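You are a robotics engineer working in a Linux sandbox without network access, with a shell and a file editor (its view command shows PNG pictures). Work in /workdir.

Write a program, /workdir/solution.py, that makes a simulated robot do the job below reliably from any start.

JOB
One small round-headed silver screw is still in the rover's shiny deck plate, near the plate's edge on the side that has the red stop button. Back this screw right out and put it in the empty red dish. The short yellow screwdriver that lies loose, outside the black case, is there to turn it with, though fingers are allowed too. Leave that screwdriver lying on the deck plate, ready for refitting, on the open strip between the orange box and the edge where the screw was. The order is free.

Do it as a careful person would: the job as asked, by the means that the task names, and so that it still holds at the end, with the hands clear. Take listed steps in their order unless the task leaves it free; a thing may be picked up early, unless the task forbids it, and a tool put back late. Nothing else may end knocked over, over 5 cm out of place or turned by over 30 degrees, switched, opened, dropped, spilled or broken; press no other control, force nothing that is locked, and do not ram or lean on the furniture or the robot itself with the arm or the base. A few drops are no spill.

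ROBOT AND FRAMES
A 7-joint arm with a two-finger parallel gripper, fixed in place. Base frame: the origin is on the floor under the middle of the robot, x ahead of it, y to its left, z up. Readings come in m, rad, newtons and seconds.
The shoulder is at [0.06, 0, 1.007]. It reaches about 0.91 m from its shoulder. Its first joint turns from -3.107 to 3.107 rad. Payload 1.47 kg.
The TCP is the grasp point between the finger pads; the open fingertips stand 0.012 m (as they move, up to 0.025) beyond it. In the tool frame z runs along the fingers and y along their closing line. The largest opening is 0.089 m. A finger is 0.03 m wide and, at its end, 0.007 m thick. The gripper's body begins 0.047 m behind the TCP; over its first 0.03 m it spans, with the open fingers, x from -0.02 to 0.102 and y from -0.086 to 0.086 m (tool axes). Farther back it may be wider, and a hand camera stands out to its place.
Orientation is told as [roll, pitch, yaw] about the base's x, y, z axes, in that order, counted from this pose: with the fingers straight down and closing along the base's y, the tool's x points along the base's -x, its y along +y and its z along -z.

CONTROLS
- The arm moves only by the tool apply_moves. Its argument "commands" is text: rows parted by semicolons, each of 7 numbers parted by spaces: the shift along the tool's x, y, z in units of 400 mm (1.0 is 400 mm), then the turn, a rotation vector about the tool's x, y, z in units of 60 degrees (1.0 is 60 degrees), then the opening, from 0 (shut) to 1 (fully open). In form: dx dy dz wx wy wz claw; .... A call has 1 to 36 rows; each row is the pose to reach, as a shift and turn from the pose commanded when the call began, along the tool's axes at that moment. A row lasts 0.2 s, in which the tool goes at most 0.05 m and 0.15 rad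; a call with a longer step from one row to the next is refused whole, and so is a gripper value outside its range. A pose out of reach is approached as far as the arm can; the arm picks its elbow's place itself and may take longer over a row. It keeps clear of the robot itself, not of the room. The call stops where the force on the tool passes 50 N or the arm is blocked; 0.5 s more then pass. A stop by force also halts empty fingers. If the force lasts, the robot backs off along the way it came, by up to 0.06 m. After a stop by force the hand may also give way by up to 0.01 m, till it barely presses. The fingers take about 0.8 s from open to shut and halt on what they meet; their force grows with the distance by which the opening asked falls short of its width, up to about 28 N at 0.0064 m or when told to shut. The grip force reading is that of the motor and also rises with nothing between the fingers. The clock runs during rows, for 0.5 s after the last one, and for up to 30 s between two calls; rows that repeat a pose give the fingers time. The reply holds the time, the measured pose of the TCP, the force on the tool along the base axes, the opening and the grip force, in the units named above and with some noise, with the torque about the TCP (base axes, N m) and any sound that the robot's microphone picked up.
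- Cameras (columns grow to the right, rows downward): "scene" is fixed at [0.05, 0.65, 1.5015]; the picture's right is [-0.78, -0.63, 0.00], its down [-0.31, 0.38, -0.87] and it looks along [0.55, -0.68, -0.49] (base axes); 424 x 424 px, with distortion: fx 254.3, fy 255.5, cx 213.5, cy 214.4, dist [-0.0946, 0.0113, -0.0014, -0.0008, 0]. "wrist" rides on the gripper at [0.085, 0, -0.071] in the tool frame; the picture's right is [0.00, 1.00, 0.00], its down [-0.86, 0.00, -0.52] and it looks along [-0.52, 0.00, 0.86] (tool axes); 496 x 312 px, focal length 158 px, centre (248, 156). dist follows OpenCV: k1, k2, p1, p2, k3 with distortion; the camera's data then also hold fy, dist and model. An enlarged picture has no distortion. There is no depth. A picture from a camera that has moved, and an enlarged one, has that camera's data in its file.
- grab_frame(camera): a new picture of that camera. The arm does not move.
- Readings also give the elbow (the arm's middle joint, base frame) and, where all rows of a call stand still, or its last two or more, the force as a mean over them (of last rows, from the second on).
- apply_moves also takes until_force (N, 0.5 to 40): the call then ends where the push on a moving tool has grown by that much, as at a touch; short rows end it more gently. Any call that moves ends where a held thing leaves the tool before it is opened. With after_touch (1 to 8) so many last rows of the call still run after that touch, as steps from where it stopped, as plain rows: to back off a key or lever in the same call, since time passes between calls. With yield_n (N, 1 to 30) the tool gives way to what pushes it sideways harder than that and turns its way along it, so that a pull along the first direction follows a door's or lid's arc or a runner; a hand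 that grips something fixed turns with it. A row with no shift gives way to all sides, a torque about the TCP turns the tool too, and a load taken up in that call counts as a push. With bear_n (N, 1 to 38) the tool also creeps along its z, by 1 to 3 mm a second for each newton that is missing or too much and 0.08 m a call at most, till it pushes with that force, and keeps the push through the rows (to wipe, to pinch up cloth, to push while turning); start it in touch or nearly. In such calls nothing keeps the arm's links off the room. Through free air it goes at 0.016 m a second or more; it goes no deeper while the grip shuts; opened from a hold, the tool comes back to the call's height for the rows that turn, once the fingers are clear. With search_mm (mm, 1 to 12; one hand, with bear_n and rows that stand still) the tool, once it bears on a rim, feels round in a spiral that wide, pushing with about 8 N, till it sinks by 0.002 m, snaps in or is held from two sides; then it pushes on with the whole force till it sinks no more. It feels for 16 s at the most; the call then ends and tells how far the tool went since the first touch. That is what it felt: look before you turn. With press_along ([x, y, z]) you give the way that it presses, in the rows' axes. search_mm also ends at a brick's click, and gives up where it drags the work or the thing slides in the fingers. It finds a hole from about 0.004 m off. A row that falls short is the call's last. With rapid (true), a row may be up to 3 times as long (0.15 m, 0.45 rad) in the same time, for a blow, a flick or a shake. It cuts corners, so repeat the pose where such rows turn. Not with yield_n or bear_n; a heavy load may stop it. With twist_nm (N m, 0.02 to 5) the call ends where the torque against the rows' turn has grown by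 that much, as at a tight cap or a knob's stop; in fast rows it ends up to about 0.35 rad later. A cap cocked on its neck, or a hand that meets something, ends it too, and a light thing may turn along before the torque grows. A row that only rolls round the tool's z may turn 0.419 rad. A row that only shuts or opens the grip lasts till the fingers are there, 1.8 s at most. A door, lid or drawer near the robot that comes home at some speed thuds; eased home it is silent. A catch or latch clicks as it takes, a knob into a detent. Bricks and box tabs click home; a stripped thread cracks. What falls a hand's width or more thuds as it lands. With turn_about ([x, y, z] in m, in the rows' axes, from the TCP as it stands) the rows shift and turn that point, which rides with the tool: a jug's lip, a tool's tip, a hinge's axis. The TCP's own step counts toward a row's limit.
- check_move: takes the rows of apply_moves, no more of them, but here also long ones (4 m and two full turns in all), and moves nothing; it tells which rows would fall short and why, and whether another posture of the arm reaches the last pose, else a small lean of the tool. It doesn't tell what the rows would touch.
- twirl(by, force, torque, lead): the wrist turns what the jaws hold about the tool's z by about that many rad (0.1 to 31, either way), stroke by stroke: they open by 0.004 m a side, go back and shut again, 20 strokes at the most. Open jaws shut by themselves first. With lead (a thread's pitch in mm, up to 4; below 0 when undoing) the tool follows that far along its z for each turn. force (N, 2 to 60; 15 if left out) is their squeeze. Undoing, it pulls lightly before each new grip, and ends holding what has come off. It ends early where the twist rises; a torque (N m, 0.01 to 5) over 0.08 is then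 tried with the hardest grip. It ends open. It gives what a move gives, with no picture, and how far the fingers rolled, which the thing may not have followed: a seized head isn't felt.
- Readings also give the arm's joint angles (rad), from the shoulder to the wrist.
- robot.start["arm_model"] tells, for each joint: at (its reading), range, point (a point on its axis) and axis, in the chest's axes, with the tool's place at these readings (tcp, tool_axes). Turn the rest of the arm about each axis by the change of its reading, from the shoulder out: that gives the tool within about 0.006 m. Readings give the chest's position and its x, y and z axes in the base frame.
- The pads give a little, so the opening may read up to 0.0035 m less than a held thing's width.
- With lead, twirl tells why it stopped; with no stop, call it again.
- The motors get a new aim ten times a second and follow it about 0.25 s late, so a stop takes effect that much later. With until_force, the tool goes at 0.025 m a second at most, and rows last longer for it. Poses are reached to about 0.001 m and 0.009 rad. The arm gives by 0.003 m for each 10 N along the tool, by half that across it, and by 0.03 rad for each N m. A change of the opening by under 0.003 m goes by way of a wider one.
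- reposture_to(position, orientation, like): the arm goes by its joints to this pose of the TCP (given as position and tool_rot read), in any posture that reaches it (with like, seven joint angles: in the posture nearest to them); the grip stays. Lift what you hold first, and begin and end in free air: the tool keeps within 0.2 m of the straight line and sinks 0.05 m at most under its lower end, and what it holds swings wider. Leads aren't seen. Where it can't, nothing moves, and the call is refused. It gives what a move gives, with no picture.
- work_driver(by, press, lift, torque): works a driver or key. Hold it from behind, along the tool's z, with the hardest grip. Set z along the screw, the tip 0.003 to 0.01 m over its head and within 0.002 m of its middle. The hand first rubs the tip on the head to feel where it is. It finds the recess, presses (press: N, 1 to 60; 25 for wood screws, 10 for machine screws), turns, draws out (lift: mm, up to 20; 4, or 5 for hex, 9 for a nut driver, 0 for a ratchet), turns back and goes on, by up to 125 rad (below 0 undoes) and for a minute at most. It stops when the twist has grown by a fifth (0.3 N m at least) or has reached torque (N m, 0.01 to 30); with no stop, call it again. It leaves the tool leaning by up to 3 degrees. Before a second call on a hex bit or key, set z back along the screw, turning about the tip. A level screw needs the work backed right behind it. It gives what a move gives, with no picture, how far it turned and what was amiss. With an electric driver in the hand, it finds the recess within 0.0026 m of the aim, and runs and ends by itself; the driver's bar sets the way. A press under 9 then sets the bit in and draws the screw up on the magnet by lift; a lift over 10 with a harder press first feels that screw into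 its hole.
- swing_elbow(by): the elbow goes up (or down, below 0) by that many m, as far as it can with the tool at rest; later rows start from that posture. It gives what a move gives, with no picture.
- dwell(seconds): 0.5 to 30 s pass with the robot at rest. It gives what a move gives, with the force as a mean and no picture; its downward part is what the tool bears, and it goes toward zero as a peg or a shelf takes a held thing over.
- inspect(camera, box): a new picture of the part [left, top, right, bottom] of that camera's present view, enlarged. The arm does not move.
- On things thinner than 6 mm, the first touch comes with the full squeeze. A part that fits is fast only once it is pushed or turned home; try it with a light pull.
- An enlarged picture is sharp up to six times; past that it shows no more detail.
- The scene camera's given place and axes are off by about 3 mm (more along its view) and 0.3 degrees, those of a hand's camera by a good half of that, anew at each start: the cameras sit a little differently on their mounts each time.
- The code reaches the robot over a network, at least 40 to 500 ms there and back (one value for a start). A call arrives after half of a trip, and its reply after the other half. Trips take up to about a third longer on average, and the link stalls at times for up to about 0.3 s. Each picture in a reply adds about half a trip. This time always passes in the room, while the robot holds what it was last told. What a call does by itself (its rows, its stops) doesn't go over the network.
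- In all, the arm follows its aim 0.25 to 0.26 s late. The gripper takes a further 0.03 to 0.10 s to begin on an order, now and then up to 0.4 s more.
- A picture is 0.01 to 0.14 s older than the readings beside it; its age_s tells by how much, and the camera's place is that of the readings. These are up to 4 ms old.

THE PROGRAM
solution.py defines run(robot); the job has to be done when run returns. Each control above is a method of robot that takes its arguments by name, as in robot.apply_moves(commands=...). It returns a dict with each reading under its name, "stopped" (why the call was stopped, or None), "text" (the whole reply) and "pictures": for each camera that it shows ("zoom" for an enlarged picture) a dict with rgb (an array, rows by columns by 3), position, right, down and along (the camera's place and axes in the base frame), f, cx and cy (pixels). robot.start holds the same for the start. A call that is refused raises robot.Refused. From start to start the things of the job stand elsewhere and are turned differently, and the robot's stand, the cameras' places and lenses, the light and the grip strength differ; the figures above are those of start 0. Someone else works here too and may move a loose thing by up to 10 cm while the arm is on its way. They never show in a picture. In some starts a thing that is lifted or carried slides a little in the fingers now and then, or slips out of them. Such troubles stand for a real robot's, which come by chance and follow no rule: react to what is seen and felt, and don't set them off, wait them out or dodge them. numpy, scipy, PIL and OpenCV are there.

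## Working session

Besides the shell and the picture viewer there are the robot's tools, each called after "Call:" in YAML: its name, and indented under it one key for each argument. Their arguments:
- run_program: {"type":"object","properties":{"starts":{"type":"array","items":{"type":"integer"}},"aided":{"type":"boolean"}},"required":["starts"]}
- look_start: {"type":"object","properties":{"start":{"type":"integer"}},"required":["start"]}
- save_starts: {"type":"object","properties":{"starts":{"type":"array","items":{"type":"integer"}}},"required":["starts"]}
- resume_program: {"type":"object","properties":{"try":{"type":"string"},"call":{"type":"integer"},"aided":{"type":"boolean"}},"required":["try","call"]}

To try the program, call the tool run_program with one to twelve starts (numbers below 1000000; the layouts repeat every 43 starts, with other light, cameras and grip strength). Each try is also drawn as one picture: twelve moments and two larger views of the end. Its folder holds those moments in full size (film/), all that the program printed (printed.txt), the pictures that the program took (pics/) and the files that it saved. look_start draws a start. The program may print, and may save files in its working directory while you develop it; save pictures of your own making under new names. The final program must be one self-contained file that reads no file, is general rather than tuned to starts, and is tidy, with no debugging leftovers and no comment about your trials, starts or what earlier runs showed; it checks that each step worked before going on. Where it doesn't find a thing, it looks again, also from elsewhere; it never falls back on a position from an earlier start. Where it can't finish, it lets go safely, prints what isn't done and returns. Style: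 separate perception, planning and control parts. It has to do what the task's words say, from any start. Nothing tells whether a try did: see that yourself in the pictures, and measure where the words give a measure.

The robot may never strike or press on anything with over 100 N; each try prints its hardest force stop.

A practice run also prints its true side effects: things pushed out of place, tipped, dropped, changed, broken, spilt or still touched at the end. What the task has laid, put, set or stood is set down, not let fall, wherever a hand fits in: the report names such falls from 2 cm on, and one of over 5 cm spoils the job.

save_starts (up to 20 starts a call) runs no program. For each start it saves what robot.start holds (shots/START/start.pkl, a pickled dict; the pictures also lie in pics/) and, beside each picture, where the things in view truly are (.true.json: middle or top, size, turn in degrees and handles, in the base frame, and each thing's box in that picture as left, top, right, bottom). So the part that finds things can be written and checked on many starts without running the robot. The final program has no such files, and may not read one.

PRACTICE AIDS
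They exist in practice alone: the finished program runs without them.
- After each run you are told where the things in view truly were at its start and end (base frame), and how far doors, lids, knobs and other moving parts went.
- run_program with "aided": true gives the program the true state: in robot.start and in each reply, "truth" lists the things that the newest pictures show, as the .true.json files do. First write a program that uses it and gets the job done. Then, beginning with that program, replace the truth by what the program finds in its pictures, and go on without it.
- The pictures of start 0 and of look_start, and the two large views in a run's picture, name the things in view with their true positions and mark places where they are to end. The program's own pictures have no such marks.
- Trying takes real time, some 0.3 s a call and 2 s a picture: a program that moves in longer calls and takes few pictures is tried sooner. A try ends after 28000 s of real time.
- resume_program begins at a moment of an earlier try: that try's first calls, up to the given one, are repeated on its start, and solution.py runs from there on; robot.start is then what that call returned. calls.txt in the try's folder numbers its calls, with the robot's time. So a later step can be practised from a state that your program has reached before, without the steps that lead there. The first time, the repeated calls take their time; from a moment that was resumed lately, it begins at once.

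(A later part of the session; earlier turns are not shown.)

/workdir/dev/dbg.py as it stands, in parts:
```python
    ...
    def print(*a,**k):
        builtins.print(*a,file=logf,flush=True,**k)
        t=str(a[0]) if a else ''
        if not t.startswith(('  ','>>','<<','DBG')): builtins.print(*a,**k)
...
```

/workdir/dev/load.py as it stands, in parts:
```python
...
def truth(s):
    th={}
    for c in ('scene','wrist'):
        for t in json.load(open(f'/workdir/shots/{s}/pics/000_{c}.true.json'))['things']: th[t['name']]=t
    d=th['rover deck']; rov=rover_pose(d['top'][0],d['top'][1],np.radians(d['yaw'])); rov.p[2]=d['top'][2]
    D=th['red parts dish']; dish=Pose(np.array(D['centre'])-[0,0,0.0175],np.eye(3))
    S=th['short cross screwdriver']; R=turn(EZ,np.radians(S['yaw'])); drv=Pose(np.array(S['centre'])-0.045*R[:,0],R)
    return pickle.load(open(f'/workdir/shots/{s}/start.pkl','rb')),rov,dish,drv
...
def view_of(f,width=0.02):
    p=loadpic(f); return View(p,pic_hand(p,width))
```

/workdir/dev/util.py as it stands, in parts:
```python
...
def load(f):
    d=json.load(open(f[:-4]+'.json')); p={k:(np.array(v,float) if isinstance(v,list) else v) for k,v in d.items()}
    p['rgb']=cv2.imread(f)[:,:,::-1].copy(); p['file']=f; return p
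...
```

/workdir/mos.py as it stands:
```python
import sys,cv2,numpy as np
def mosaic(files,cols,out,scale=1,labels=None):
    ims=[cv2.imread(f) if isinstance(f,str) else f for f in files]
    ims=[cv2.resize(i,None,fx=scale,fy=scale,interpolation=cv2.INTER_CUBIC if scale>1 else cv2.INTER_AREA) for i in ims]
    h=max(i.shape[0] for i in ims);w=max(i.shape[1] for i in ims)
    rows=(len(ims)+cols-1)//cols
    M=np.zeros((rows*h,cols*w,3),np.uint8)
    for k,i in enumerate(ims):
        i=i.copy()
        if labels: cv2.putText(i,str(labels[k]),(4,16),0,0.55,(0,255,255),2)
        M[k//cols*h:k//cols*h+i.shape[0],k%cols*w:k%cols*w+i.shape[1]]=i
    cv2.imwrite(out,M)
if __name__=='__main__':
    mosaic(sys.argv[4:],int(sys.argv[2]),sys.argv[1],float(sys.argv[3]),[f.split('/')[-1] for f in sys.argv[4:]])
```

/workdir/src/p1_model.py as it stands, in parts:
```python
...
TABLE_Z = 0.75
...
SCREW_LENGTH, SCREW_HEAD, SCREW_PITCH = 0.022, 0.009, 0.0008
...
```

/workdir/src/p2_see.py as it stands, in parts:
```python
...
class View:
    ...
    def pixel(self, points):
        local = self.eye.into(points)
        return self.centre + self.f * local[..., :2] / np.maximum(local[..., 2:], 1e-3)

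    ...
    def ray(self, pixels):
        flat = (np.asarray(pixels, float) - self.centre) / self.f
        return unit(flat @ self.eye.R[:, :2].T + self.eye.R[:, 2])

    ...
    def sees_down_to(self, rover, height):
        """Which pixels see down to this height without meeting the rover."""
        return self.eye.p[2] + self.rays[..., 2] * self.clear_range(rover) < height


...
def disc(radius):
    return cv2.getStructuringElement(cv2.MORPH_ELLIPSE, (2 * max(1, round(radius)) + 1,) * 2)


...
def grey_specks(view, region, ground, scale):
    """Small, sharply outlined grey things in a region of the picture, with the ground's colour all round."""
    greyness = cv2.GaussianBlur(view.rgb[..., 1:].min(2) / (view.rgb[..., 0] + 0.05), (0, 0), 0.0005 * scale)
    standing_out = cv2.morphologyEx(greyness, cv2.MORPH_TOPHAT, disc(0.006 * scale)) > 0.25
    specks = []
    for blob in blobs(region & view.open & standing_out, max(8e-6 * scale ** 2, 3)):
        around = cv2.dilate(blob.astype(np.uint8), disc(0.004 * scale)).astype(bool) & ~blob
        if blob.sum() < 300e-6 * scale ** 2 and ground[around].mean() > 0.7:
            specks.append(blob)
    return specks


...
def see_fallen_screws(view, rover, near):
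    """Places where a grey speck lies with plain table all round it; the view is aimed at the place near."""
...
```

```bash
cd /workdir && sed -n 331,600p src/p3_plan.py
```

```text
    if len(steps) == 1:
        return steps[0][:1]
    ways, wanted = np.swapaxes(steps, 0, 1), np.minimum(free_room(space, q[None]), 0.02)
    costs = [(wanted - free_room(space, densely(way, 0.03))).max() + 0.001 * np.abs(np.diff(way, axis=0)).sum()
             for way in ways]
    return ways[np.argmin(costs + 0.02 * ~out - 0.3 * np.minimum(space.clearance(steps[-1]), 0.035))]


def connect(space, a, b, rounds=500):
    """A rough way from a to b, where two random trees grown from them meet; None if they do not."""
    rng, needed = np.random.default_rng(0), min(0.022, space.clearance([a, b]).min() - 0.004)

    def grow(tree, toward):
        nearest = tree[np.argmin(np.linalg.norm([branch[-1] - toward for branch in tree], axis=1))]
        way = densely([nearest[-1], toward], 0.04)[:50]
        free = np.cumprod(space.clearance(way) > needed).sum()
        tree += [nearest + [q] for q in way[:free][:0:-8]]
        return nearest + [way[max(free - 1, 0)]]

    trees = [[[a]], [[b]]]
    for k in range(rounds):
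        anywhere = space.within_limits(a + rng.uniform(0, 1) * (b - a) + rng.normal(0, 0.7, 7))
        first = grow(trees[k % 2], anywhere)
        second = grow(trees[1 - k % 2], first[-1])
        if np.allclose(first[-1], second[-1]):
            return np.array(first + second[-2::-1])[::-1 if k % 2 else 1]
    return None


def plan_path(space, now, goal):
    """Postures to go through from now to the goal, or None if no clear way is found."""
    straight, span = np.array([now, goal]), np.abs(goal - now).max()
    ends = free_room(space, straight)
    needed = np.minimum(ends - 0.004, np.clip(ends.min() - 0.004, 0.005, 0.012))

    def candidates():
        if span < 0.7:
            yield relax_path(space, straight, 12)
        out, back = back_out(space, now), back_out(space, goal)[::-1]
        middle = relax_path(space, np.array([out[-1], back[0]]), 30)
        if space.clearance(densely(middle)).min() < 0.02:
            rough = connect(space, out[-1], back[0])
            middle = middle if rough is None else rough
        pieced = np.r_[out[:-1], middle, back[1:]]
        yield relax_path(space, pieced, 48)
        yield densely(pieced, 0.2)

    if span < longest_leg(ends) and (free_room(space, densely(straight)) >= np.minimum(ends - 0.002, 0.028)).all():
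        return [goal]
    clear = (path for path in candidates() if (free_room(space, densely(path)) >= needed).all())
    return next((shorten(space, path) for path in clear), None)


def posture_near(space, tool, q):
    """The posture for this pose of the tool that is nearest to q and keeps room round the arm."""
    return adjust(space, Aims.poses(tool), q, space.arm_margins(), 0.01)


def reaches(space, q, tool):
    at = space.kin.tool(q)
    return np.linalg.norm(at.p - tool.p) < 0.002 and np.abs(at.R - tool.R).max() < 0.02


def plan_look(space, now, eye, target, offset=0.25):
    """Postures that bring the hand's camera near to eye, with the target in plain sight."""
    sight = unit(EYE.R[:, 2] - offset * EYE.R[:, 1])
    aims = Aims.of([(EYE.p, eye, 0.5), (EYE.p + np.linalg.norm(target - eye) * sight, target, 1.0)])
    found = find_postures(space, aims, now, 0.045, seeds=60, stay=0.008)
    return [f.q for f in found if space.clearance(f.q) > 0.025][:4]


STROKE, SCREW_GRIP, SCREW_HOVER = 1.2, 0.0185, 0.06
SCREW_IN_HAND = np.array([[0, 0, SCREW_GRIP + z, r] for z, r in ((0.004, 0.0045), (0.012, 0.003), (0.019, 0.003))])


def plan_strokes(space, now, top):
    """Ways to undo the screw in strokes that touch nothing: (posture over it, axes for the grip).

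    Both are for the beginning of a stroke. At the end of the arm's reach the hand leans a little.
    """
    up, margin = space.rover.R[:, 2], space.margins(0.025, -1)

    def aims(height, *axes):
        return Aims.of(*[[(height * EZ, top, 8.0), ((height - 0.1) * EZ, top + 0.1 * up, 3.0),
                          (height * EZ + 0.1 * EX, top + 0.1 * R[:, 0], 0.5)] for R in axes])

    sides = [axes_from(-up, space.rover.R @ side) for side in ring(1, 0, 36)]
    crowding = [max(space.hand_crowding(Pose(top + SCREW_GRIP * up, R @ turn(EZ, roll)), margin)
                    for roll in np.linspace(-0.5, 0.5, 9) * STROKE) for R in sides]
    roomy = np.argsort(crowding)[:10]
    sweep = np.outer(np.linspace(0.5, -0.5, 13) * STROKE, np.eye(7)[6])
    found = find_postures(space, aims(0.03, *[sides[k] for k in roomy]), now, space.arm_margins(), seeds=200)
    ways = []
    for f in sorted(found, key=lambda f: f.cost + 4 * crowding[roomy[f.variant]]):
        spare = space.kin.limits[6, 1] - abs(f.q[6]) - STROKE / 2
        if len(ways) < 4 and spare > 0.3 and space.clearance(f.q + sweep, bulky_only=True).min() > 0.004:
            R = space.kin.tool(f.q + sweep[0]).R
            ways.append((adjust(space, aims(SCREW_HOVER, R), f.q + sweep[0], space.arm_margins(), 0.01), R))
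    return ways


GENTLE_FALL, WORST_FALL = 0.018, 0.046


def drop_aims(space, height, firmness):
    """The screw at this height in the dish, on its lower side; the jaws level, so that it comes free."""
    dish, screw = space.dish, space.load_middle
    target = dish.out([*(-0.04 * dish.R[2, :2]), height])
    return Aims.of([(screw, target, np.diag([0.6, 0.6, firmness]) @ dish.R.T),
                    (screw + 0.1 * EY, target, np.diag([0, 0, 0.15])),
                    (screw - 0.1 * EZ, target + 0.1 * EZ, 0.08)])


def screw_fall(space, tool):
    """How far the held screw would fall from this pose; endless unless it lands well inside the dish."""
    falls = np.arange(0, 0.07, 0.001)
    way = space.dish.into(tool.out(space.load_middle) - np.outer(falls, EZ))
    hit = np.argmax(dish_distance(way) < 0.005)
    x, y, z = way[hit]
    lands = dish_distance(way[hit:hit + 1])[0] < 0.005 and z < 0.024 and np.hypot(x, y) < DISH_FOOT + 0.002
    return falls[hit] if lands else np.inf


def plan_lowering(space, over):
    """From a posture over the dish, the pose that brings the screw lowest into it, and the fall from there."""
    q, best = over, space.kin.tool(over)
    bulky_room = min(0.011, space.clearance(over, bulky_only=True)[0] - 0.001)
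    for height in (0.044, 0.036, 0.028, 0.021, 0.017):
        q = adjust(space, drop_aims(space, height, 2.0), q, space.margins(0.026, 0.01), 0.015)
        way = densely([over, q])
        if space.clearance(way).min() < 0.003 or space.clearance(way, bulky_only=True).min() < bulky_room:
            break
        if screw_fall(space, space.kin.tool(q)) <= screw_fall(space, best):
            best = space.kin.tool(q)
    return best, screw_fall(space, best)


def plan_hover(space, now, seeds):
    """Postures over the dish's rim from which the screw can be lowered into it, the best first."""
    hovers = []
    for f in find_postures(space, drop_aims(space, 0.022, 1.0), now, space.margins(0.026, 0.01), seeds, 0.002)[:14]:
        q = adjust(space, drop_aims(space, 0.052, 1.5), f.q, space.margins(0.028, 0.014), 0.02)
        jaw_tilt = abs(space.kin.tool(q).R[2, 1])
        if jaw_tilt < 0.87 and space.clearance(q) > 0.004 and space.clearance(q, bulky_only=True) > 0.011:
            fall = plan_lowering(space, q)[1]
            if fall < WORST_FALL:
                hovers.append((f.cost + max(fall - GENTLE_FALL, 0) ** 2 + (0.08 * max(jaw_tilt - 0.55, 0)) ** 2, q))
    return [q for _, q in sorted(hovers, key=lambda hover: hover[0])[:6]]


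PICK_OPENING, RELEASE_OPENING, APPROACH = 0.036, 0.030, 0.05


def hand_on_driver(driver, facing, rake, lean):
    """The tool's pose for a grip across the handle, the fingertips just clear of the ground.

    facing: 1 with the camera toward the tip, -1 toward the butt. rake turns the hand about the
    closing line, lean about the screwdriver's axis.
    """
    R = turn(EX, lean) @ axes_from(-EZ, facing * EX) @ turn(EY, rake)
    corners = np.array([[x, y, 0] for x in (-0.013, 0.013) for y in (-0.022, 0.022)])
    depth = (HANDLE_RADIUS - 0.002 + (corners @ R[2]).min()) / -R[2, 2]
    return Pose(driver.out(-0.004 * EX - R[:, 2] * (FINGER_REACH - max(depth, 0.003))), driver.R @ R)


def laying_poses(rover, held):
    """Poses of the tool that lay the held screwdriver along the strip, each with a cost."""
    options = []
    places = [(x, y, heading) for x, heading in ((0.010, np.pi), (-0.075, 0.0)) for y in (-0.008, -0.016, -0.024)]
    for x, y, heading in places + [(0.010, -0.005, np.pi + 0.35)]:
        lying = Pose(rover.out([x, y, HANDLE_RADIUS]), rover.R @ turn(EZ, heading))
        for lean in np.radians([-24, -16, -8, 0, 8, 16, 24]):
            R = lying.R @ turn(EX, lean) @ held.R.T
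            awkward = [0.04 * np.arcsin(R[:, 1] @ rover.R[:, 2]), 0.3 * (y + 0.008), 0.06 * np.sin(heading)]
            options.append((Pose(lying.p - R @ held.p, R), np.dot(awkward, awkward)))
    return options


def ranked_by_room(space, options, margin):
    """Options (pose, cost) with the hand's lack of room added to the cost, the best first."""
    return sorted(((pose, cost + space.hand_crowding(pose, margin)) for pose, cost in options), key=lambda o: o[1])


def plan_approach(space, now, options, in_front):
    """Pairs (posture, pose): from the posture, at in_front(pose), the tool goes straight in to the pose."""
    pairs = []
    aims = Aims.poses(*[pose for pose, _ in options])
    for f in find_postures(space, aims, now, space.arm_margins(), seeds=40 * len(options)):
        pose, cost = options[f.variant]
        if reaches(space, f.q, pose) and space.clearance(f.q, bulky_only=True) > 0.006:
            pairs.append((f.cost + cost, f.q, pose))
    approaches = []
    for _, q, pose in sorted(pairs, key=lambda pair: pair[0])[:4]:
        before = posture_near(space, in_front(pose), q)
        if space.clearance(densely([before, q]), bulky_only=True).min() > 0.004:
            approaches.append((before, pose))
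    return approaches


def backed_off(tool, by=APPROACH):
    return tool.shifted(-by * tool.R[:, 2])


def plan_lift(space, tool):
    """The pose just over this one in which the hand and what it holds have the most room."""
    shifts = np.r_[ring(0, 0.03, 1), ring(0.015, 0.03), ring(0.02, 0.015)]
    return min((tool.shifted(shift) for shift in shifts),
               key=lambda pose: space.hand_crowding(pose, space.margins(0.03, 0.02)))


def plan_laying(space, now, held):
    """Approaches to poses that lay the held screwdriver on the strip."""
    options = ranked_by_room(space, laying_poses(space.rover, held), space.margins(0.022, 0.0))
    for some in (options[:6], options[6:18]):
        approaches = plan_approach(space, now, some, lambda pose: plan_lift(space, pose))
        if approaches:
            return approaches
    return []


def plan_pick(space, now, driver):
    """Approaches to grips on the screwdriver, if possible such that it can also be laid on the strip."""
    margin = space.margins(0.022, 0.002)
    options = []
    for facing in (1, -1):
        for rake in np.radians([0, 15, -15, 30, -30, 42, -42, 55, -55]):
            held = hand_on_driver(driver, facing, rake, 0).relative(driver)
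            laying = ranked_by_room(space, laying_poses(space.rover, held), margin)[0][1]
            options += [(hand_on_driver(driver, facing, rake, lean), laying + (0.015 * rake) ** 2 + (0.05 * lean) ** 2)
                        for lean in np.radians([0, 9, -9, 20, -20])]
    options = ranked_by_room(space, options, margin)
    others = []
    for some in (options[:4], options[4:12], options[12:24]):
        approaches = plan_approach(space, now, some, backed_off)
        for k, (q, grip) in enumerate(approaches):
            if plan_laying(space, q, grip.relative(driver)):
                return approaches[k:]
        others += approaches
    return others


def plan_screw_pick(space, now, place):
    """Approaches to grips on a screw that lies at this place, with the fingertips on the table."""
    options = []
    for side in ring(1, 0, 16):
        for rake in np.radians([0, 12, -12, 25, -25, 40, -40]):
            R = axes_from(-EZ, side) @ turn(EY, rake)
            lower_end = np.array([-0.009 * np.sign(rake), 0, FINGER_REACH])
            options.append((Pose(np.r_[place[:2], TABLE_Z] - R @ lower_end, R), (0.05 * rake) ** 2))
    options = ranked_by_room(space, options, space.margins(0.022, 0.0))
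    return plan_approach(space, now, options[:10], backed_off) or plan_approach(space, now, options[10:30], backed_off)


def plan_setting_down(space, now, up):
    """Postures over a free part of the table, with this direction of the tool frame upward."""
    spots = space.rover.out([[x, y, 0] for x in (-0.07, -0.02, 0.03) for y in (-0.3, -0.24, -0.18)])
    spots[:, 2] = TABLE_Z + 0.07
    aims = Aims.of(*[[(np.zeros(3), spot, 2.0), (0.1 * up, spot + 0.1 * EZ, 2.0)] for spot in spots])
    found = find_postures(space, aims, now, 0.04, seeds=180)
    crowding = [space.hand_crowding(space.kin.tool(f.q).shifted(-0.02 * EZ), space.margins(0.02, 0.02)) for f in found]
    return [found[k].q for k in np.argsort(crowding, kind="stable") if space.clearance(found[k].q) > 0.015][:4]
```

```bash
cd /workdir && sed -n 1,300p src/p4_control.py
```

```text
# ======================================================================================
# Control
# ======================================================================================

SCREW_OPENING = 0.02

# Where the hand's camera looks from and what it looks at, in the rover's frame.
BUTTON_LOOKS = ([0.06, -0.14, 0.25], [0.0, -0.17, 0.24], [0.12, -0.12, 0.28])
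SCREW_LOOKS = ([-0.01, -0.13, 0.21], [-0.13, -0.13, 0.21], [-0.07, -0.17, 0.2], [-0.03, -0.1, 0.25],
               [-0.12, -0.1, 0.25])
DECK_LOOKS = (([-0.02, -0.16, 0.22], [-0.02, -0.01, 0.0]), ([-0.13, -0.12, 0.2], [-0.02, -0.01, 0.0]),
              ([0.08, -0.14, 0.22], [-0.02, -0.01, 0.0]))
TABLE_LOOKS = (([-0.05, -0.33, -0.03], [-0.05, -0.14, -0.32]), ([-0.03, -0.25, -0.14], [-0.15, -0.02, -0.32]),
               ([-0.08, -0.25, -0.15], [0.1, -0.1, -0.3]), ([-0.42, -0.1, 0.05], [-0.33, 0.05, -0.33]),
               ([0.0, -0.2, -0.21], [-0.25, 0.05, -0.31]), ([-0.3, -0.38, 0.05], [-0.4, -0.25, -0.32]),
               ([0.2, -0.42, 0.05], [0.3, -0.27, -0.3]))


class Trouble(Exception):
    """A step did not work."""


class Slip(Trouble):
    """A held thing has left the fingers."""


@dataclass
class Load:
    """A thing in the fingers, told in the tool's frame; the z of its pose is its upper side."""
    name: str
    pose: Pose
    spheres: np.ndarray
    least_width: float


class Arm:
    """The robot's controls in terms of poses, with the latest readings."""

    def __init__(self, robot):
        self.robot, self.kin, self.opening = robot, Kinematics(robot.start), FULL_OPENING
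        self.note(robot.start)

    def note(self, reply, aimed=None):
        self.q, self.width = np.array(reply["joint angles"]), reply["width"]
        self.force = np.array(reply.get("mean force", reply["wrist_force"]))
        self.stopped = reply["stopped"]
        self.at = Pose(np.array(reply["position"]),
                       Rotation.from_euler("xyz", reply["tool_rot"]).as_matrix() @ FINGERS_DOWN)
        self.aimed = self.at if self.stopped or aimed is None else aimed

    def follow(self, rows, **options):
        """Run rows of (pose, opening). True if they ran to their end."""
        lines = []
        for pose, opening in rows:
            step = self.aimed.relative(pose)
            spin = Rotation.from_matrix(step.R).as_rotvec(degrees=True)
            lines.append(" ".join(f"{n:.6f}" for n in (*step.p / 0.4, *spin / 60, opening / FULL_OPENING)))
        try:
            self.note(self.robot.apply_moves(commands="; ".join(lines), **options), rows[-1][0])
        except self.robot.Refused as refusal:
            raise Trouble(f"the arm refused a move: {refusal}")
        self.opening = rows[-1][1]
        return not self.stopped

    def glide(self, pose, step=0.015, hold=0, **options):
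        """Go straight to a pose near by. True if nothing stopped the hand."""
        start, change = self.aimed, self.aimed.relative(pose)
        spin = Rotation.from_matrix(change.R).as_rotvec()
        count = int(min(30, 1 + max(np.linalg.norm(change.p) / step, np.linalg.norm(spin) / 0.13)))
        rows = [(start.carrying(Pose(t * change.p, Rotation.from_rotvec(t * spin).as_matrix())), self.opening)
                for t in np.linspace(0, 1, count + 1)[1:]]
        return self.follow(rows + rows[-1:] * hold, **options)

    def settle(self, pose, **options):
        """Go to a pose in free air, and take out what the arm's give has left over."""
        if not self.glide(pose, **options):
            return False
        self.aimed = self.at
        return self.glide(pose, hold=2)

    def grip(self, opening):
        self.follow([(self.aimed, opening)] * 3)

    def rest(self):
        self.note(self.robot.dwell(seconds=0.5), self.aimed)

    def swing(self, q, halvings=2):
        """Go straight by the joints to the posture q, if need be in shorter legs. True if nothing stopped it."""
        pose = self.kin.tool(q)
        try:
            self.note(self.robot.reposture_to(
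                position=pose.p.tolist(), like=q.tolist(),
                orientation=Rotation.from_matrix(pose.R @ FINGERS_DOWN).as_euler("xyz").tolist()), pose)
        except self.robot.Refused:
            if halvings:
                return self.swing((self.q + q) / 2, halvings - 1) and self.swing(q, halvings - 1)
            self.glide(pose, until_force=8)
        return not self.stopped

    def hand(self):
        spheres = hand_spheres(self.width)
        return np.c_[self.at.out(spheres[:, :3]), spheres[:, 3]]

    def look(self, camera="wrist"):
        return View(self.robot.grab_frame(camera=camera)["pictures"][camera], self.hand())

    def look_closely(self, point, span):
        """An enlarged picture from the hand's camera that shows about this span round a point."""
        lens = self.robot.start["pictures"]["wrist"]
        size = np.array(lens["rgb"].shape[1::-1], float)
        local = EYE.into(self.at.into(point))
        depth = max(local[2], 0.01)
        half = size / 2 * np.clip(lens["f"] * span / depth / size[1], 1 / 6, 0.9)
        middle = np.clip([lens["cx"], lens["cy"]] + lens["f"] * local[:2] / depth, half, size - half)
        reply = self.robot.inspect(camera="wrist", box=np.r_[middle - half, middle + half].tolist())
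        return View(reply["pictures"]["zoom"], self.hand())


def giving_way(force, axis):
    """The shift across an axis that relieves the hand of part of a sideways force."""
    sideways = force - np.dot(force, axis) * axis
    return unit(sideways) * np.interp(np.linalg.norm(sideways), [2, 12], [0, 0.002])


class Job:
    """The steps of the job, with what is known of the things so far."""

    def __init__(self, robot):
        self.arm = Arm(robot)
        self.start_views = [View(robot.start["pictures"][name], self.arm.hand()) for name in ("scene", "wrist")]
        self.rover = self.driver = self.load = None
        self.dish, self.trail = DishTracker(), []

    # ---- moving and watching ----

    def space(self, width=None, with_driver=True, floor=TABLE_Z):
        return Space(self.arm.kin, self.rover, width or max(self.arm.width, 0.01), self.dish.pose,
                     driver_spheres(self.driver) if with_driver and self.driver is not None else None,
                     self.load and self.load.spheres, floor)

    def check_load(self):
        if self.load is not None and self.arm.width < self.load.least_width:
            self.load = None
            raise Slip("it slipped out of the fingers")

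    def swing(self, q):
        arrived = self.arm.swing(q)
        self.check_load()
        if not arrived:
            raise Trouble(f"the arm was stopped: {self.arm.stopped}")

    def travel(self, space, goals, changed=lambda: False):
        """Go to the first of the goal postures that has a clear way, and return its index.

        changed is asked after each leg; if it says yes, the move is broken off and None returned.
        Where the arm ends a leg in another posture than the planned one, the rest is planned anew.
        """
        arm = self.arm
        for index, goal in enumerate(goals):
            for _ in range(4):
                stops = plan_path(space, arm.q, goal)
                if stops is None and self.retrace(space):
                    stops = plan_path(space, arm.q, goal)
                if stops is None:
                    break
                for q in stops:
                    self.trail.append(arm.q)
                    self.swing(q)
                    if changed():
                        return None
                    if q is not stops[-1] and np.abs(arm.q - q).max() > 0.2:
                        break
                else:
                    return index
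        raise Trouble("there is no clear way for the arm")

    def retrace(self, space):
        """Go back the way the arm came till it is in the open. True if it moved."""
        length = len(self.trail)
        while self.trail and not space.in_the_open(self.arm.q[None])[0]:
            self.swing(self.trail.pop())
        return len(self.trail) < length

    def look_from(self, eye, target):
        """Aim the hand's camera; both places are told in the rover's frame. True if it got there."""
        space = self.space(floor=TABLE_Z + DISH_HEIGHT)
        try:
            self.travel(space, plan_look(space, self.arm.q, self.rover.out(eye), self.rover.out(target)))
        except Slip:
            raise
        except Trouble:
            return False
        self.arm.rest()
        return True

    def watch(self, view=None):
        """Note where a view, or else a new one from the hand, shows the loose things. Returns the view."""
        view = view or self.arm.look()
        self.dish.take(view, self.rover)
        if self.load is None or self.load.name != "screwdriver":
            self.driver = see_loose_driver(view, self.rover, self.driver) or self.driver
        print("DBG watch", self.dish.pose and (self.rover.into(self.dish.pose.p), self.dish.pose.R[2, 2]), self.dish.sure, len(self.dish.views), self.driver and (self.rover.into(self.driver.out([0.045, 0, 0])), self.rover.relative(self.driver).R[:2, 0]))
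        return view

    def look_for_driver(self):
        """The pose of the screwdriver if the hand's camera shows it now, else None."""
        return see_loose_driver(self.arm.look(), self.rover, self.driver)

    def search(self, looks, found):
        """Look from one place after another till something is found."""
        for eye, target in looks:
            if not found() and self.look_from(eye, target):
                self.watch()

    def take(self, grip, above, widths):
        """Go down to a grip by touch and shut the fingers. True if they hold a thing of a width in this range.

        If not, the open hand goes back to the pose above.
        """
        arm = self.arm
        if not arm.glide(grip, step=0.003, until_force=3):
            arm.glide(arm.aimed.shifted(0.0015 * EZ))
        if arm.at.p[2] < grip.p[2] + 0.008:
            arm.grip(0.0)
        if widths[0] < arm.width < widths[1]:
            return True
        arm.grip(PICK_OPENING)
        arm.glide(above, step=0.008)
        return False

    def let_go(self):
        """Set what the fingers hold down on the table."""
        arm = self.arm
        if self.load is None:
            return
        space = self.space()
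        try:
            self.travel(space, plan_setting_down(space, arm.q, self.load.pose.R[:, 2]))
        except Slip:
            return
        above = arm.aimed
        arm.glide(above.shifted(-0.075 * EZ), step=0.0025, until_force=2.5)
        arm.glide(arm.aimed.shifted(0.001 * EZ))
        arm.grip(arm.width + 0.012)
        self.load = None
        arm.glide(above)

    # ---- the rover ----

    def find_rover(self):
        arm, views = self.arm, self.start_views
        for roll in (0.8, -1.6, None):
            self.rover, score = see_rover(views, arm.kin.points[0])
            if score > 0.4:
                break
            if roll is None:
                raise Trouble("the rover was not found")
            arm.glide(Pose(arm.aimed.p + 0.05 * EZ, arm.aimed.R @ turn(EZ, roll * -np.sign(arm.q[6]))))
            views = [arm.look("scene"), arm.look()]
        arm.grip(SCREW_OPENING)
        eye, ray = self.find_button()
        self.rover = rover_through(self.find_screw(), eye, ray)
        for view in views:
            self.watch(view)

    def find_button(self):
        """Place the rover by its stop button. Returns the camera's place and its ray toward the button."""
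        button = self.rover.out(BUTTON)
        for eye in BUTTON_LOOKS:
            if self.look_from(eye, BUTTON):
                view = self.arm.look_closely(button, 0.16)
                ray = see_button(view, self.rover)
                if ray is not None:
                    self.rover = self.rover.shifted(view.on_plane(ray, button) - button)
                    return view.eye.p, ray
        raise Trouble("the stop button was not found")

    def find_screw(self):
        """The top of the screw's head, from sightings that agree."""
        sightings, near = [], Pose(self.rover.out(SCREW_TOP), self.rover.R)
        for eye in SCREW_LOOKS:
            if not self.look_from(eye, SCREW_TOP):
                continue
            view = self.arm.look_closely(near.p, 0.06)
            sighting = view.eye.p, see_screw_heads(view, near, 0.022)
            for earlier in sightings:
                top = match_screw(earlier, sighting, self.rover)
                if top is not None:
                    return top
            sightings.append(sighting)
        raise Trouble("the screw was not found")

    # ---- the screw ----

    def move_screw(self):
        self.search(TABLE_LOOKS, lambda: self.dish.sure)
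        if self.dish.pose is None:
            raise Trouble("the dish was not found")
```

```bash
cd /workdir && sed -n 301,600p src/p4_control.py; cat dev/dbg.py; cat dev/load.py; cat tmp/s.py; cat tmp/lg.sh
```

```text
        self.take_screw_out()
        for _ in range(4):
            try:
                self.put_screw_in_dish()
            except Slip:
                if self.fetch_fallen_screw():
                    continue
            if self.screw_shows_in_dish():
                return
            if not self.fetch_fallen_screw():
                raise Trouble("it has left the fingers, but it shows neither in the dish nor on the table")
        raise Trouble("it kept slipping out of the fingers")

    def take_screw_out(self):
        """Undo the screw; where that goes wrong, look for it anew, as the rover may have rolled."""
        for tries_left in (2, 1, 0):
            try:
                return self.unscrew()
            except Trouble:
                self.arm.grip(SCREW_OPENING)
                self.arm.glide(self.arm.aimed.shifted(0.03 * self.rover.R[:, 2]), step=0.005)
                self.find_button()
                if not tries_left:
                    raise
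                self.rover = self.rover.shifted((self.find_screw() - self.rover.out(SCREW_TOP)) * [1, 1, 0])

    def line_up_on_screw(self):
        """Bring the hand over the screw. Returns the tool's poses for the first grip and over it."""
        arm, up = self.arm, self.rover.R[:, 2]
        top = self.rover.out(SCREW_TOP)
        space = self.space(SCREW_OPENING)
        ways = plan_strokes(space, arm.q, top)
        R = ways[self.travel(space, [q for q, _ in ways])][1]
        hover, points, tools = arm.aimed, [], []
        for roll in (-STROKE, 0):
            arm.glide(Pose(hover.p, hover.R @ turn(EZ, roll)), hold=1)
            view = arm.look_closely(top, 0.03)
            heads = see_screw_heads(view, Pose(top, self.rover.R), 0.007)
            if heads:
                points.append(view.on_plane(heads[0][0], top, up))
                tools.append(arm.at)
        if len(points) == 2:
            top = axis_from_turned_sightings(points, tools, up)
        arm.grip(0.0)

        def over(height):
            return Pose(top - height * R[:, 2], R)

        arm.settle(over(FINGER_REACH + 0.006))
        if arm.glide(over(FINGER_REACH - 0.007), step=0.0007, until_force=2.5):
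            arm.glide(over(FINGER_REACH + 0.006))
            raise Trouble("the fingertips did not meet the screw")
        top = top + up * (np.dot(arm.at.p - top, up) - SHUT_REACH)
        arm.glide(over(FINGER_REACH + 0.003))
        arm.grip(SCREW_OPENING)
        self.rover = self.rover.shifted(top - self.rover.out(SCREW_TOP))
        return over(SCREW_GRIP), hover

    def unscrew(self):
        """Turn the screw with the fingers, stroke by stroke, till a light pull lifts it out."""
        grip, hover = self.line_up_on_screw()
        arm, up = self.arm, self.rover.R[:, 2]
        arm.settle(grip.shifted(0.0095 * up))
        if not arm.glide(grip, step=0.002, until_force=5):
            raise Trouble("the fingers met something beside the screw")
        arm.grip(SCREW_OPENING)
        unloaded = arm.force

        def turned(share, lift):
            return Pose(grip.p + lift * up, grip.R @ turn(EZ, -share * STROKE))

        def holds_back():
            if abs(arm.width - SCREW_HEAD) > 0.002:
                raise Trouble("the fingers are not on the screw's head")
            print("DBG", (arm.force - unloaded).round(2), arm.width, grip.into(arm.at.p).round(4))
            return abs(np.dot(arm.force - unloaded, up)) > 0.8

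        for _ in range(60):
            if not arm.follow([(turned(t, 0.0015 * t), 0.0) for t in (0, 0, 1 / 3, 2 / 3, 1, 1, 1, 1)]):
                raise Trouble("a stroke was stopped")
            if not holds_back():
                arm.glide(turned(1, 0.004), hold=3)
                if not holds_back():
                    arm.glide(turned(1, 0.014), step=0.004)
                    arm.glide(Pose(hover.p, hover.R @ turn(EZ, -STROKE)))
                    self.load = Load("screw", Pose(SCREW_GRIP * EZ, FINGERS_DOWN), SCREW_IN_HAND, 0.002)
                    return
            grip = grip.shifted(SCREW_PITCH * STROKE / (2 * np.pi) * up + giving_way(arm.force - unloaded, up))
            arm.follow([(turned(t, 0), SCREW_OPENING) for t in (1, 1, 1, 2 / 3, 1 / 3, 0)])
        raise Trouble("the screw did not come free")

    def hover_over_dish(self, opening, tolerance):
        """Bring the screw over the dish. False if the dish turns out to be elsewhere."""
        arm = self.arm
        self.search(TABLE_LOOKS, lambda: self.dish.pose is not None)
        planned = self.dish.pose
        if planned is None:
            raise Trouble("the dish was not found")

        def moved(by):
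            if np.linalg.norm(arm.at.p - planned.p) < 0.3:
                self.watch()
            return self.dish.pose is None or np.linalg.norm(
                self.dish.pose.out(DISH_HEIGHT * EZ) - planned.out(DISH_HEIGHT * EZ)) > by

        space = self.space(opening)
        near = np.linalg.norm(arm.at.p - planned.p) < 0.13
        goals = (plan_hover(space, arm.q, 0) if near else []) or plan_hover(space, arm.q, 600)
        if not goals:
            raise Trouble("the hand cannot reach into the dish")
        if self.travel(space, goals, lambda: moved(tolerance + 0.01)) is None:
            return False
        arm.rest()
        return not moved(tolerance)

    def put_screw_in_dish(self):
        arm = self.arm
        self.check_load()
        opening = arm.width + 0.009
        for attempt in range(10):
            if not self.hover_over_dish(opening, 0.005 + 0.001 * attempt):
                continue
            hover = arm.aimed
            if not arm.glide(plan_lowering(self.space(opening), arm.q)[0], step=0.004, until_force=2.5):
                arm.glide(arm.aimed.shifted(0.003 * EZ))
            self.watch()
            print("DBG drop", self.dish.pose and (self.dish.pose.into(arm.at.out(self.space().load_middle)), screw_fall(self.space(), arm.at)))
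            inside = self.dish.pose is not None and screw_fall(self.space(), arm.at) < WORST_FALL
            if inside:
                arm.grip(opening)
            arm.glide(hover, step=0.008)
            arm.grip(0.0)
            if inside and arm.width < self.load.least_width:
                self.load = None
                return arm.grip(opening)
            self.check_load()
        raise Trouble("the hand did not get into the dish")

    def screw_shows_in_dish(self):
        dish = self.dish.pose
        for look in (None, *TABLE_LOOKS[:4]) if dish is not None else ():
            if look is None or self.look_from(look[0], self.rover.into(dish.p)):
                if see_screw_in_dish(self.arm.look_closely(dish.p, 0.15), dish):
                    return True
        return False

    def fetch_fallen_screw(self):
        """Look for the screw on the table and pick it up. True if the fingers hold it."""
        self.arm.grip(PICK_OPENING)
        for eye, target in TABLE_LOOKS:
            if self.look_from(eye, target):
                places = see_fallen_screws(self.watch(), self.rover, self.rover.out(target))
                print("DBG fallen", [self.rover.into(p) for p in places])
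                if any(self.pick_screw(place) for place in places[:2]):
                    return True
        return False

    def pick_screw(self, place):
        """Pick the screw off the table, if a close look shows it near this place. True if that worked."""
        arm, space = self.arm, self.space(PICK_OPENING)
        approaches = plan_screw_pick(space, arm.q, place)
        try:
            planned = approaches[self.travel(space, [q for q, _ in approaches])][1]
        except Trouble:
            return False
        arm.settle(backed_off(planned), until_force=4)
        for _ in range(3):
            near = [seen for seen in see_fallen_screws(arm.look_closely(place, 0.1), self.rover, place)
                    if np.linalg.norm(seen - place) < 0.03]
            print("DBG close", [self.rover.into(p) for p in near])
            if not near:
                return False
            grip = planned.shifted(near[0] - place - 0.003 * EZ)
            arm.settle(backed_off(grip, 0.03), until_force=4)
            if self.take(grip, backed_off(planned), (0.003, SCREW_LENGTH + 0.004)):
                held = arm.at.relative(Pose(near[0], np.eye(3)))
                held.p[1] = 0
                self.load = Load("screw", held, np.array([[*held.p, SCREW_HEAD / 2]]), 0.002)
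                arm.glide(backed_off(planned), step=0.006)
                return True
        return False

    # ---- the screwdriver ----

    def move_driver(self):
        trouble = Trouble("it did not stay in place")
        for _ in range(8):
            on_deck = self.rover.into(self.arm.at.p)[2] > 0
            self.search(DECK_LOOKS + TABLE_LOOKS if on_deck else TABLE_LOOKS + DECK_LOOKS,
                        lambda: self.driver is not None)
            if self.driver is None:
                raise Trouble("it was not found")
            if lies_on_strip(self.rover, self.driver):
                return
            try:
                self.pick_driver()
                self.lay_driver()
            except Trouble as latest:
                print("DBG trouble", latest)
                trouble = latest
                self.let_go()
                self.arm.grip(PICK_OPENING)
                self.driver = self.look_for_driver()
        raise trouble

    def pick_driver(self):
        """Grip the screwdriver across its handle and lift it."""
        arm, planned = self.arm, self.driver

        def moved():
            if np.linalg.norm(arm.at.p - planned.p) < 0.2:
                self.driver = self.look_for_driver() or self.driver
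            return planned.distance(self.driver) > 0.015

        approaches = plan_pick(self.space(PICK_OPENING, with_driver=False), arm.q, planned)
        taken = self.travel(self.space(PICK_OPENING), [q for q, _ in approaches], moved)
        if taken is None:
            raise Trouble("it was moved")
        arm.grip(PICK_OPENING)
        above, grip_on_driver = arm.aimed, planned.relative(approaches[taken][1])
        for height in (0.035, 0.025):
            grip = self.driver.carrying(grip_on_driver)
            arm.settle(backed_off(grip, height), until_force=4)
            seen = self.look_for_driver()
            if seen is None or planned.distance(seen) > 0.02:
                arm.glide(above)
                raise Trouble("it was moved")
            self.driver = seen
        if not self.take(self.driver.carrying(grip_on_driver), above, 2 * HANDLE_RADIUS + np.array([-0.004, 0.004])):
            raise Trouble("the fingers did not close on its handle")
        held = arm.at.relative(self.driver)
        held.p[1] = 0
        self.load, self.driver = Load("screwdriver", held, driver_spheres(held), 0.012), None
        self.note_slide()
        arm.glide(plan_lift(self.space(), arm.aimed), step=0.006)
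        self.check_load()

    def note_slide(self):
        """Look at how the screwdriver sits in the fingers. True if it has slid."""
        slide = see_slide(self.arm.look(), self.arm.at.carrying(self.load.pose))
        print("DBG slide", slide, self.load.pose.p, self.arm.width)
        if abs(slide) > 0.007:
            held = self.load.pose.carrying(Pose(slide * EX, np.eye(3)))
            self.load.pose, self.load.spheres = held, driver_spheres(held)
        return abs(slide) > 0.007

    def lay_driver(self):
        """Lay the held screwdriver on the strip, by touch, and take the hand away."""
        arm, up = self.arm, self.rover.R[:, 2]
        for _ in range(3):
            space = self.space(RELEASE_OPENING)
            approaches = plan_laying(space, arm.q, self.load.pose)
            pose = approaches[self.travel(space, [q for q, _ in approaches])][1]
            arm.rest()
            if not self.note_slide():
                break
        arm.glide(pose.shifted(0.012 * up), step=0.005, until_force=3)
        for _ in range(3):
            self.check_load()
            arm.glide(pose.shifted(-0.01 * up), step=0.001, until_force=2)
            if np.dot(arm.at.p - pose.p, up) < 0.004:
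                break
        print("DBG laid", self.rover.R.T @ (arm.at.p - pose.p), self.rover.R.T @ pose.R[:, 2])
        if not arm.stopped or np.dot(arm.at.p - pose.p, up) > 0.012:
            arm.glide(pose.shifted(0.025 * up), step=0.005)
            raise Trouble("it did not come to rest on the deck")
        arm.glide(arm.aimed.shifted(0.001 * up))
        arm.grip(RELEASE_OPENING)
        self.load, self.driver = None, arm.at.carrying(self.load.pose)
        arm.glide(backed_off(arm.aimed, 0.025), step=0.005)
        self.withdraw()
        self.driver = self.look_for_driver()

    def withdraw(self):
        """Take the hand clear of everything."""
        return any(self.look_from(*look) for look in DECK_LOOKS)


def attempt(step, otherwise):
    """Run a step; if it does not work, say what is left undone. True if it worked."""
    try:
        step()
    except Trouble as trouble:
        print(f"Not done: {otherwise} ({trouble}).")
        return False
    return True


def run(robot):
    job = Job(robot)
    if not attempt(job.find_rover, "neither the screw nor the screwdriver has been moved"):
        return
    for step, otherwise in ((job.move_screw, "the screw is not in the dish"),
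                            (job.move_driver, "the screwdriver is not on the strip")):
        if not attempt(step, otherwise) and not attempt(job.let_go, "the fingers still hold it"):
            return
    if not job.space().in_the_open(job.arm.q[None])[0]:
        job.withdraw()


# ---- development only ----
np.set_printoptions(precision=4, suppress=True, linewidth=200)
_run = run
def run(robot):
    import time, traceback, builtins
    global print
    logf=open('log.txt','w')
    def print(*a,**k):
        builtins.print(*a,file=logf,flush=True,**k)
        t=str(a[0]) if a else ''
        if not t.startswith(('  ','>>','<<','DBG')): builtins.print(*a,**k)
    class Spy:
        def __init__(s): s.start=robot.start; s.Refused=robot.Refused; s.n=0; s.truth={}; s.rov=None; s.show(robot.start)
        def show(s,r):
            out=[]
            for t in r.get('truth',[]):
                if t['name']=='rover deck' and s.rov is None:
                    s.rov=rover_pose(t['top'][0],t['top'][1],np.radians(t['yaw'])); s.rov.p[2]=t['top'][2]; s.yaw=t['yaw']
            for t in r.get('truth',[]):
                if t['name'] in('deck screw','red parts dish','short cross screwdriver','rover deck','computer mouse') and s.rov is not None:
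                    c=np.array(t.get('centre',t.get('top'))); key=(tuple(c),t.get('yaw'),t.get('tilt'))
                    if s.truth.get(t['name'])!=key:
                        s.truth[t['name']]=key; out.append('%s %s yaw %.0f tilt %s'%(t['name'][:10],s.rov.into(c).round(3),(t['yaw']-s.yaw+180)%360-180,t.get('tilt')))
            if out: print('      TRUE',' | '.join(out))
        def __getattr__(s,name):
            f=getattr(robot,name)
            def g(**kw):
                try: r=f(**kw)
                except robot.Refused as e:
                    print('   REFUSED',name,e,np.round(kw.get('like',0),2)); raise
                s.n+=1
                if 'position' in r:
                    extra=''
                    if name=='reposture_to': dq=np.abs(np.array(r['joint angles'])-kw['like']).max(); extra='dq %.2f'%dq+(' like %s'%np.round(kw['like'],2) if dq>0.1 else '')
                    p=np.array(r['position'])
                    if s.rov is not None: p=s.rov.into(p)
                    print('  #%d %s t=%.1f'%(s.n,name[:5],r['time']),p,'q',np.round(r['joint angles'],2),'F',r['wrist_force'],'w',r['width'],extra,(r['stopped'] or '')[:70], [x for x in r['text'].split('\n') if 'sound' in x or 'heard' in x or 'micro' in x] or '')
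                else:
                    print('  #%d %s'%(s.n,name[:7]))
                s.show(r)
                return r
            return g
    for cls in (Job,):
      for nm in [n for n in vars(cls) if n[0]!='_' and callable(getattr(cls,n)) and n not in('space','travel','check_load','watch','search','note_slide','look_for_driver','swing')]:
        def wrap(f,nm=nm):
            def g(self,*a,**k):
                print('>>',nm,*[x for x in a if isinstance(x,(list,tuple,str,float,int))]); r=f(self,*a,**k)
                if nm=='look_from' and not r: print('look failed',*a)
                if nm in('find_rover','line_up_on_screw'): print('<<',nm,'rover',self.rover.p,np.degrees(np.arctan2(self.rover.R[1,0],self.rover.R[0,0])),'screw top',self.rover.out(SCREW_TOP))
                return r
            return g
        if not hasattr(cls,'_wrapped'): setattr(cls,nm,wrap(getattr(cls,nm)))
      cls._wrapped=True
    if not hasattr(Trouble,'_w'):
        Trouble._w=True
        def ini(self,*a): Exception.__init__(self,*a); print('trouble:',*[str(x)[:90] for x in a]) if 'stay in place' not in str(a) else None
        Trouble.__init__=ini
    try: _run(Spy())
    except Exception: print('CRASH',traceback.format_exc())
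import sys,json,pickle,glob,time,os
for _f in ('p1_model','p2_see','p3_plan','p4_control'):
    if os.path.exists(f'/workdir/src/{_f}.py'): exec(compile(open(f'/workdir/src/{_f}.py').read(),_f,'exec'))
np.set_printoptions(precision=4,suppress=True,linewidth=170)
sys.path.insert(0,'/workdir')
from mos import mosaic
def loadpic(f):
    d=json.load(open(f[:-4]+'.json')); p={k:(np.array(v,float) if isinstance(v,list) else v) for k,v in d.items()}
    p['rgb']=cv2.imread(f)[:,:,::-1].copy(); p['file']=f; return p
def pproj(pic,P):
    d=np.asarray(P,float)-pic['position']; z=d@pic['along']
    return np.stack([pic['cx']+pic['f']*(d@pic['right'])/z, pic['cy']+pic['f']*(d@pic['down'])/z],-1),z
STARTS=[s for s in sorted(int(x) for x in os.listdir('/workdir/shots')) if os.path.exists(f'/workdir/shots/{s}/start.pkl')]
def truth(s):
    th={}
    for c in ('scene','wrist'):
        for t in json.load(open(f'/workdir/shots/{s}/pics/000_{c}.true.json'))['things']: th[t['name']]=t
    d=th['rover deck']; rov=rover_pose(d['top'][0],d['top'][1],np.radians(d['yaw'])); rov.p[2]=d['top'][2]
    D=th['red parts dish']; dish=Pose(np.array(D['centre'])-[0,0,0.0175],np.eye(3))
    S=th['short cross screwdriver']; R=turn(EZ,np.radians(S['yaw'])); drv=Pose(np.array(S['centre'])-0.045*R[:,0],R)
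    return pickle.load(open(f'/workdir/shots/{s}/start.pkl','rb')),rov,dish,drv
def hand_at(r):
    P=Pose(np.array(r['position']),Rotation.from_euler('xyz',r['tool_rot']).as_matrix()@FINGERS_DOWN); h=hand_spheres(r['width']); return np.c_[P.out(h[:,:3]),h[:,3]]
def yaw_of(P): return np.degrees(np.arctan2(P.R[1,0],P.R[0,0]))
def dyaw(a,b): return (yaw_of(a)-yaw_of(b)+180)%360-180
def pic_hand(pic,width=0.02):
    E=Pose(pic['position'],np.stack([pic['right'],pic['down'],pic['along']],1)); R=E.R@EYE.R.T; P=Pose(E.p-R@EYE.p,R); h=hand_spheres(width); return np.c_[P.out(h[:,:3]),h[:,3]]
def view_of(f,width=0.02):
    p=loadpic(f); return View(p,pic_hand(p,width))
exec(open('/workdir/dev/load.py').read())
half=int(sys.argv[1]); items=[]
for d in sorted(glob.glob('/workdir/runs/0*')):
    if int(d.split('/')[-1][:3])<15: continue
    s=int(d.split('start')[-1])%43
    items+=[(s,f) for f in sorted(glob.glob(d+'/pics/*_wrist.png'))[1:]]
out=[];n=0
for s,f in items[half::2]:
    st,rov,dish,drv=truth(s); v=view_of(f,0.03)
    if v.eye.p[2]>1.15: continue
    near=v.on_plane(v.ray([248,110]),TABLE.p)
    if np.linalg.norm(near-v.eye.p)>0.6: continue
    n+=1
    for p in see_fallen_screws(v,rov,near):
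        u,w=v.pixel(p); k=150/(v.scale(p)*0.08); M=np.array([[k,0,75-k*u],[0,k,75-k*w]])
        out.append((cv2.warpAffine((v.rgb[...,::-1]*255).astype(np.uint8),M,(150,150),flags=cv2.INTER_NEAREST),f.split('/')[3].replace('_start','s')[1:]+'/'+f.split('/')[-1][:3]))
print(n,len(out)); pickle.dump(out,open(f'tmp/s{half}.pkl','wb'))
#!/bin/bash
# lg.sh folder pattern count
awk -v p="$2" '$0 ~ p {f=1} f' /workdir/runs/$1/log.txt | awk '{ if ($0 ~ /^  #/) {sub(/ q \[[^]]*\]/,""); print} else print }' | cut -c1-200 | head -${3:-60}
```

```bash
cd /workdir && cat > tmp/s1.py <<'E'
exec(open('/workdir/dev/load.py').read())
st,rov,dish,drv=truth(12)
ims=[]
for n in ('179','191'):
    v=view_of(f'runs/022_start12/pics/{n}_wrist.png',0.02); near=np.array([0.428,0.133,0.76]); print(see_fallen_screws(v,rov,near))
    u,w=v.pixel(near); print(u,w,v.scale(near),v.eye.p, v.ray([u,w]))
    scale, wood = v.scale(near), v.wood() > 0.3
    bare = cv2.morphologyEx(wood.astype(np.uint8), cv2.MORPH_CLOSE, disc(0.007 * scale)).astype(bool)
    sd=v.sees_down_to(rov, TABLE_Z + SCREW_HEAD)
    greyness = cv2.GaussianBlur(v.rgb[..., 1:].min(2) / (v.rgb[..., 0] + 0.05), (0, 0), 0.0005 * scale)
    th = cv2.morphologyEx(greyness, cv2.MORPH_TOPHAT, disc(0.006 * scale))
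    k=6; M=np.array([[k,0,150-k*u],[0,k,150-k*w]])
    row=[v.rgb[...,::-1]]+[np.dstack([a.astype(np.float32)]*3) for a in (wood,bare,sd&v.open,th*2)]
    ims.append(np.hstack([cv2.warpAffine((np.clip(a,0,1)*255).astype(np.uint8),M,(300,300),flags=cv2.INTER_NEAREST) for a in row]))
cv2.imwrite('tmp/s1.png',np.vstack(ims))
E
timeout 100 python3 tmp/s1.py
```

```text
[array([0.4194, 0.1353, 0.7545])]
404.24531562969344 141.19787596399763 433.9002159810184 [0.6574 0.0414 1.2108] [-0.4463  0.1781 -0.877 ]
[]
456.2708010588201 54.24472933112759 516.1751040508055 [0.5625 0.1218 1.287 ] [-0.2473  0.0206 -0.9687]
```

View /workdir/tmp/s1.png

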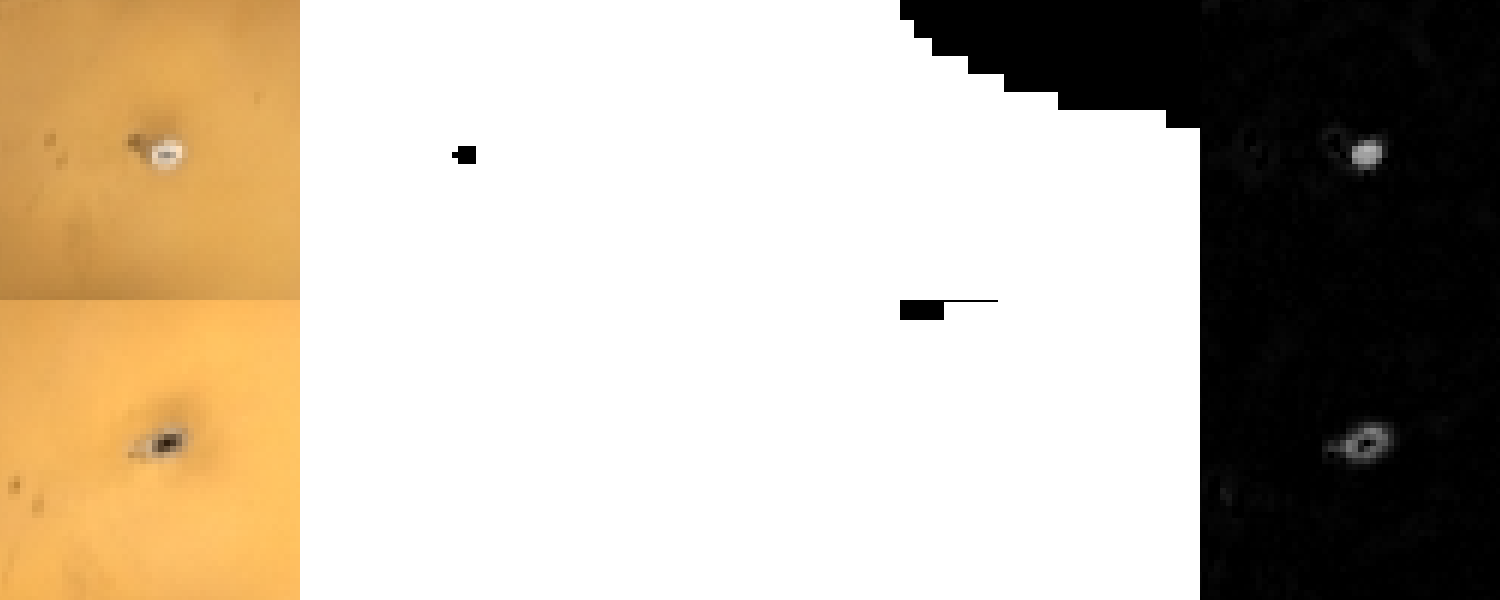

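```bash
cd /workdir && sed -i 's/disc(0.006 \* scale)) > 0.25/disc(0.006 * scale)) > 0.16/' src/p2_see.py && timeout 100 python3 tmp/s1.py && cat > tmp/s3.py <<'E'
exec(open('/workdir/dev/load.py').read())
st,rov,dish,drv=truth(12)
for n in ('179','191'):
    v=view_of(f'runs/022_start12/pics/{n}_wrist.png',0.02)
    for near in ([0.43,0.15,0.75],[0.5,0.1,0.75],[0.3,0.2,0.75]): print(n,see_fallen_screws(v,rov,np.array(near)))
E
timeout 100 python3 tmp/s3.py; export OMP_NUM_THREADS=1; (timeout 500 python3 tmp/s.py 0 & timeout 500 python3 tmp/s.py 1; wait)
```

```text
[array([0.4199, 0.1351, 0.7545])]
404.24531562969344 141.19787596399763 433.9002159810184 [0.6574 0.0414 1.2108] [-0.4463  0.1781 -0.877 ]
[array([0.4233, 0.1318, 0.7545])]
456.2708010588201 54.24472933112759 516.1751040508055 [0.5625 0.1218 1.287 ] [-0.2473  0.0206 -0.9687]
179 [array([0.4197, 0.1343, 0.7545])]
179 [array([0.4197, 0.1343, 0.7545])]
179 [array([0.4199, 0.1351, 0.7545])]
191 [array([0.4233, 0.1318, 0.7545])]
191 [array([0.4233, 0.1318, 0.7545])]
191 [array([0.4235, 0.1321, 0.7545])]
166 21
164 17
```

```bash
cd /workdir && cat > tmp/s4.py <<'E'
import pickle,cv2,numpy as np
out=pickle.load(open('tmp/s0.pkl','rb'))+pickle.load(open('tmp/s1.pkl','rb'))
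tiles=[]
for im,n in out:
    im=im.copy(); cv2.putText(im,n,(2,12),0,0.4,(255,0,0),1); tiles.append(im)
while len(tiles)%10: tiles.append(tiles[0]*0)
cv2.imwrite('tmp/s4.png',np.vstack([np.hstack(tiles[i:i+10]) for i in range(0,len(tiles),10)]))
E
python3 tmp/s4.py
```

```text
(no output)
```

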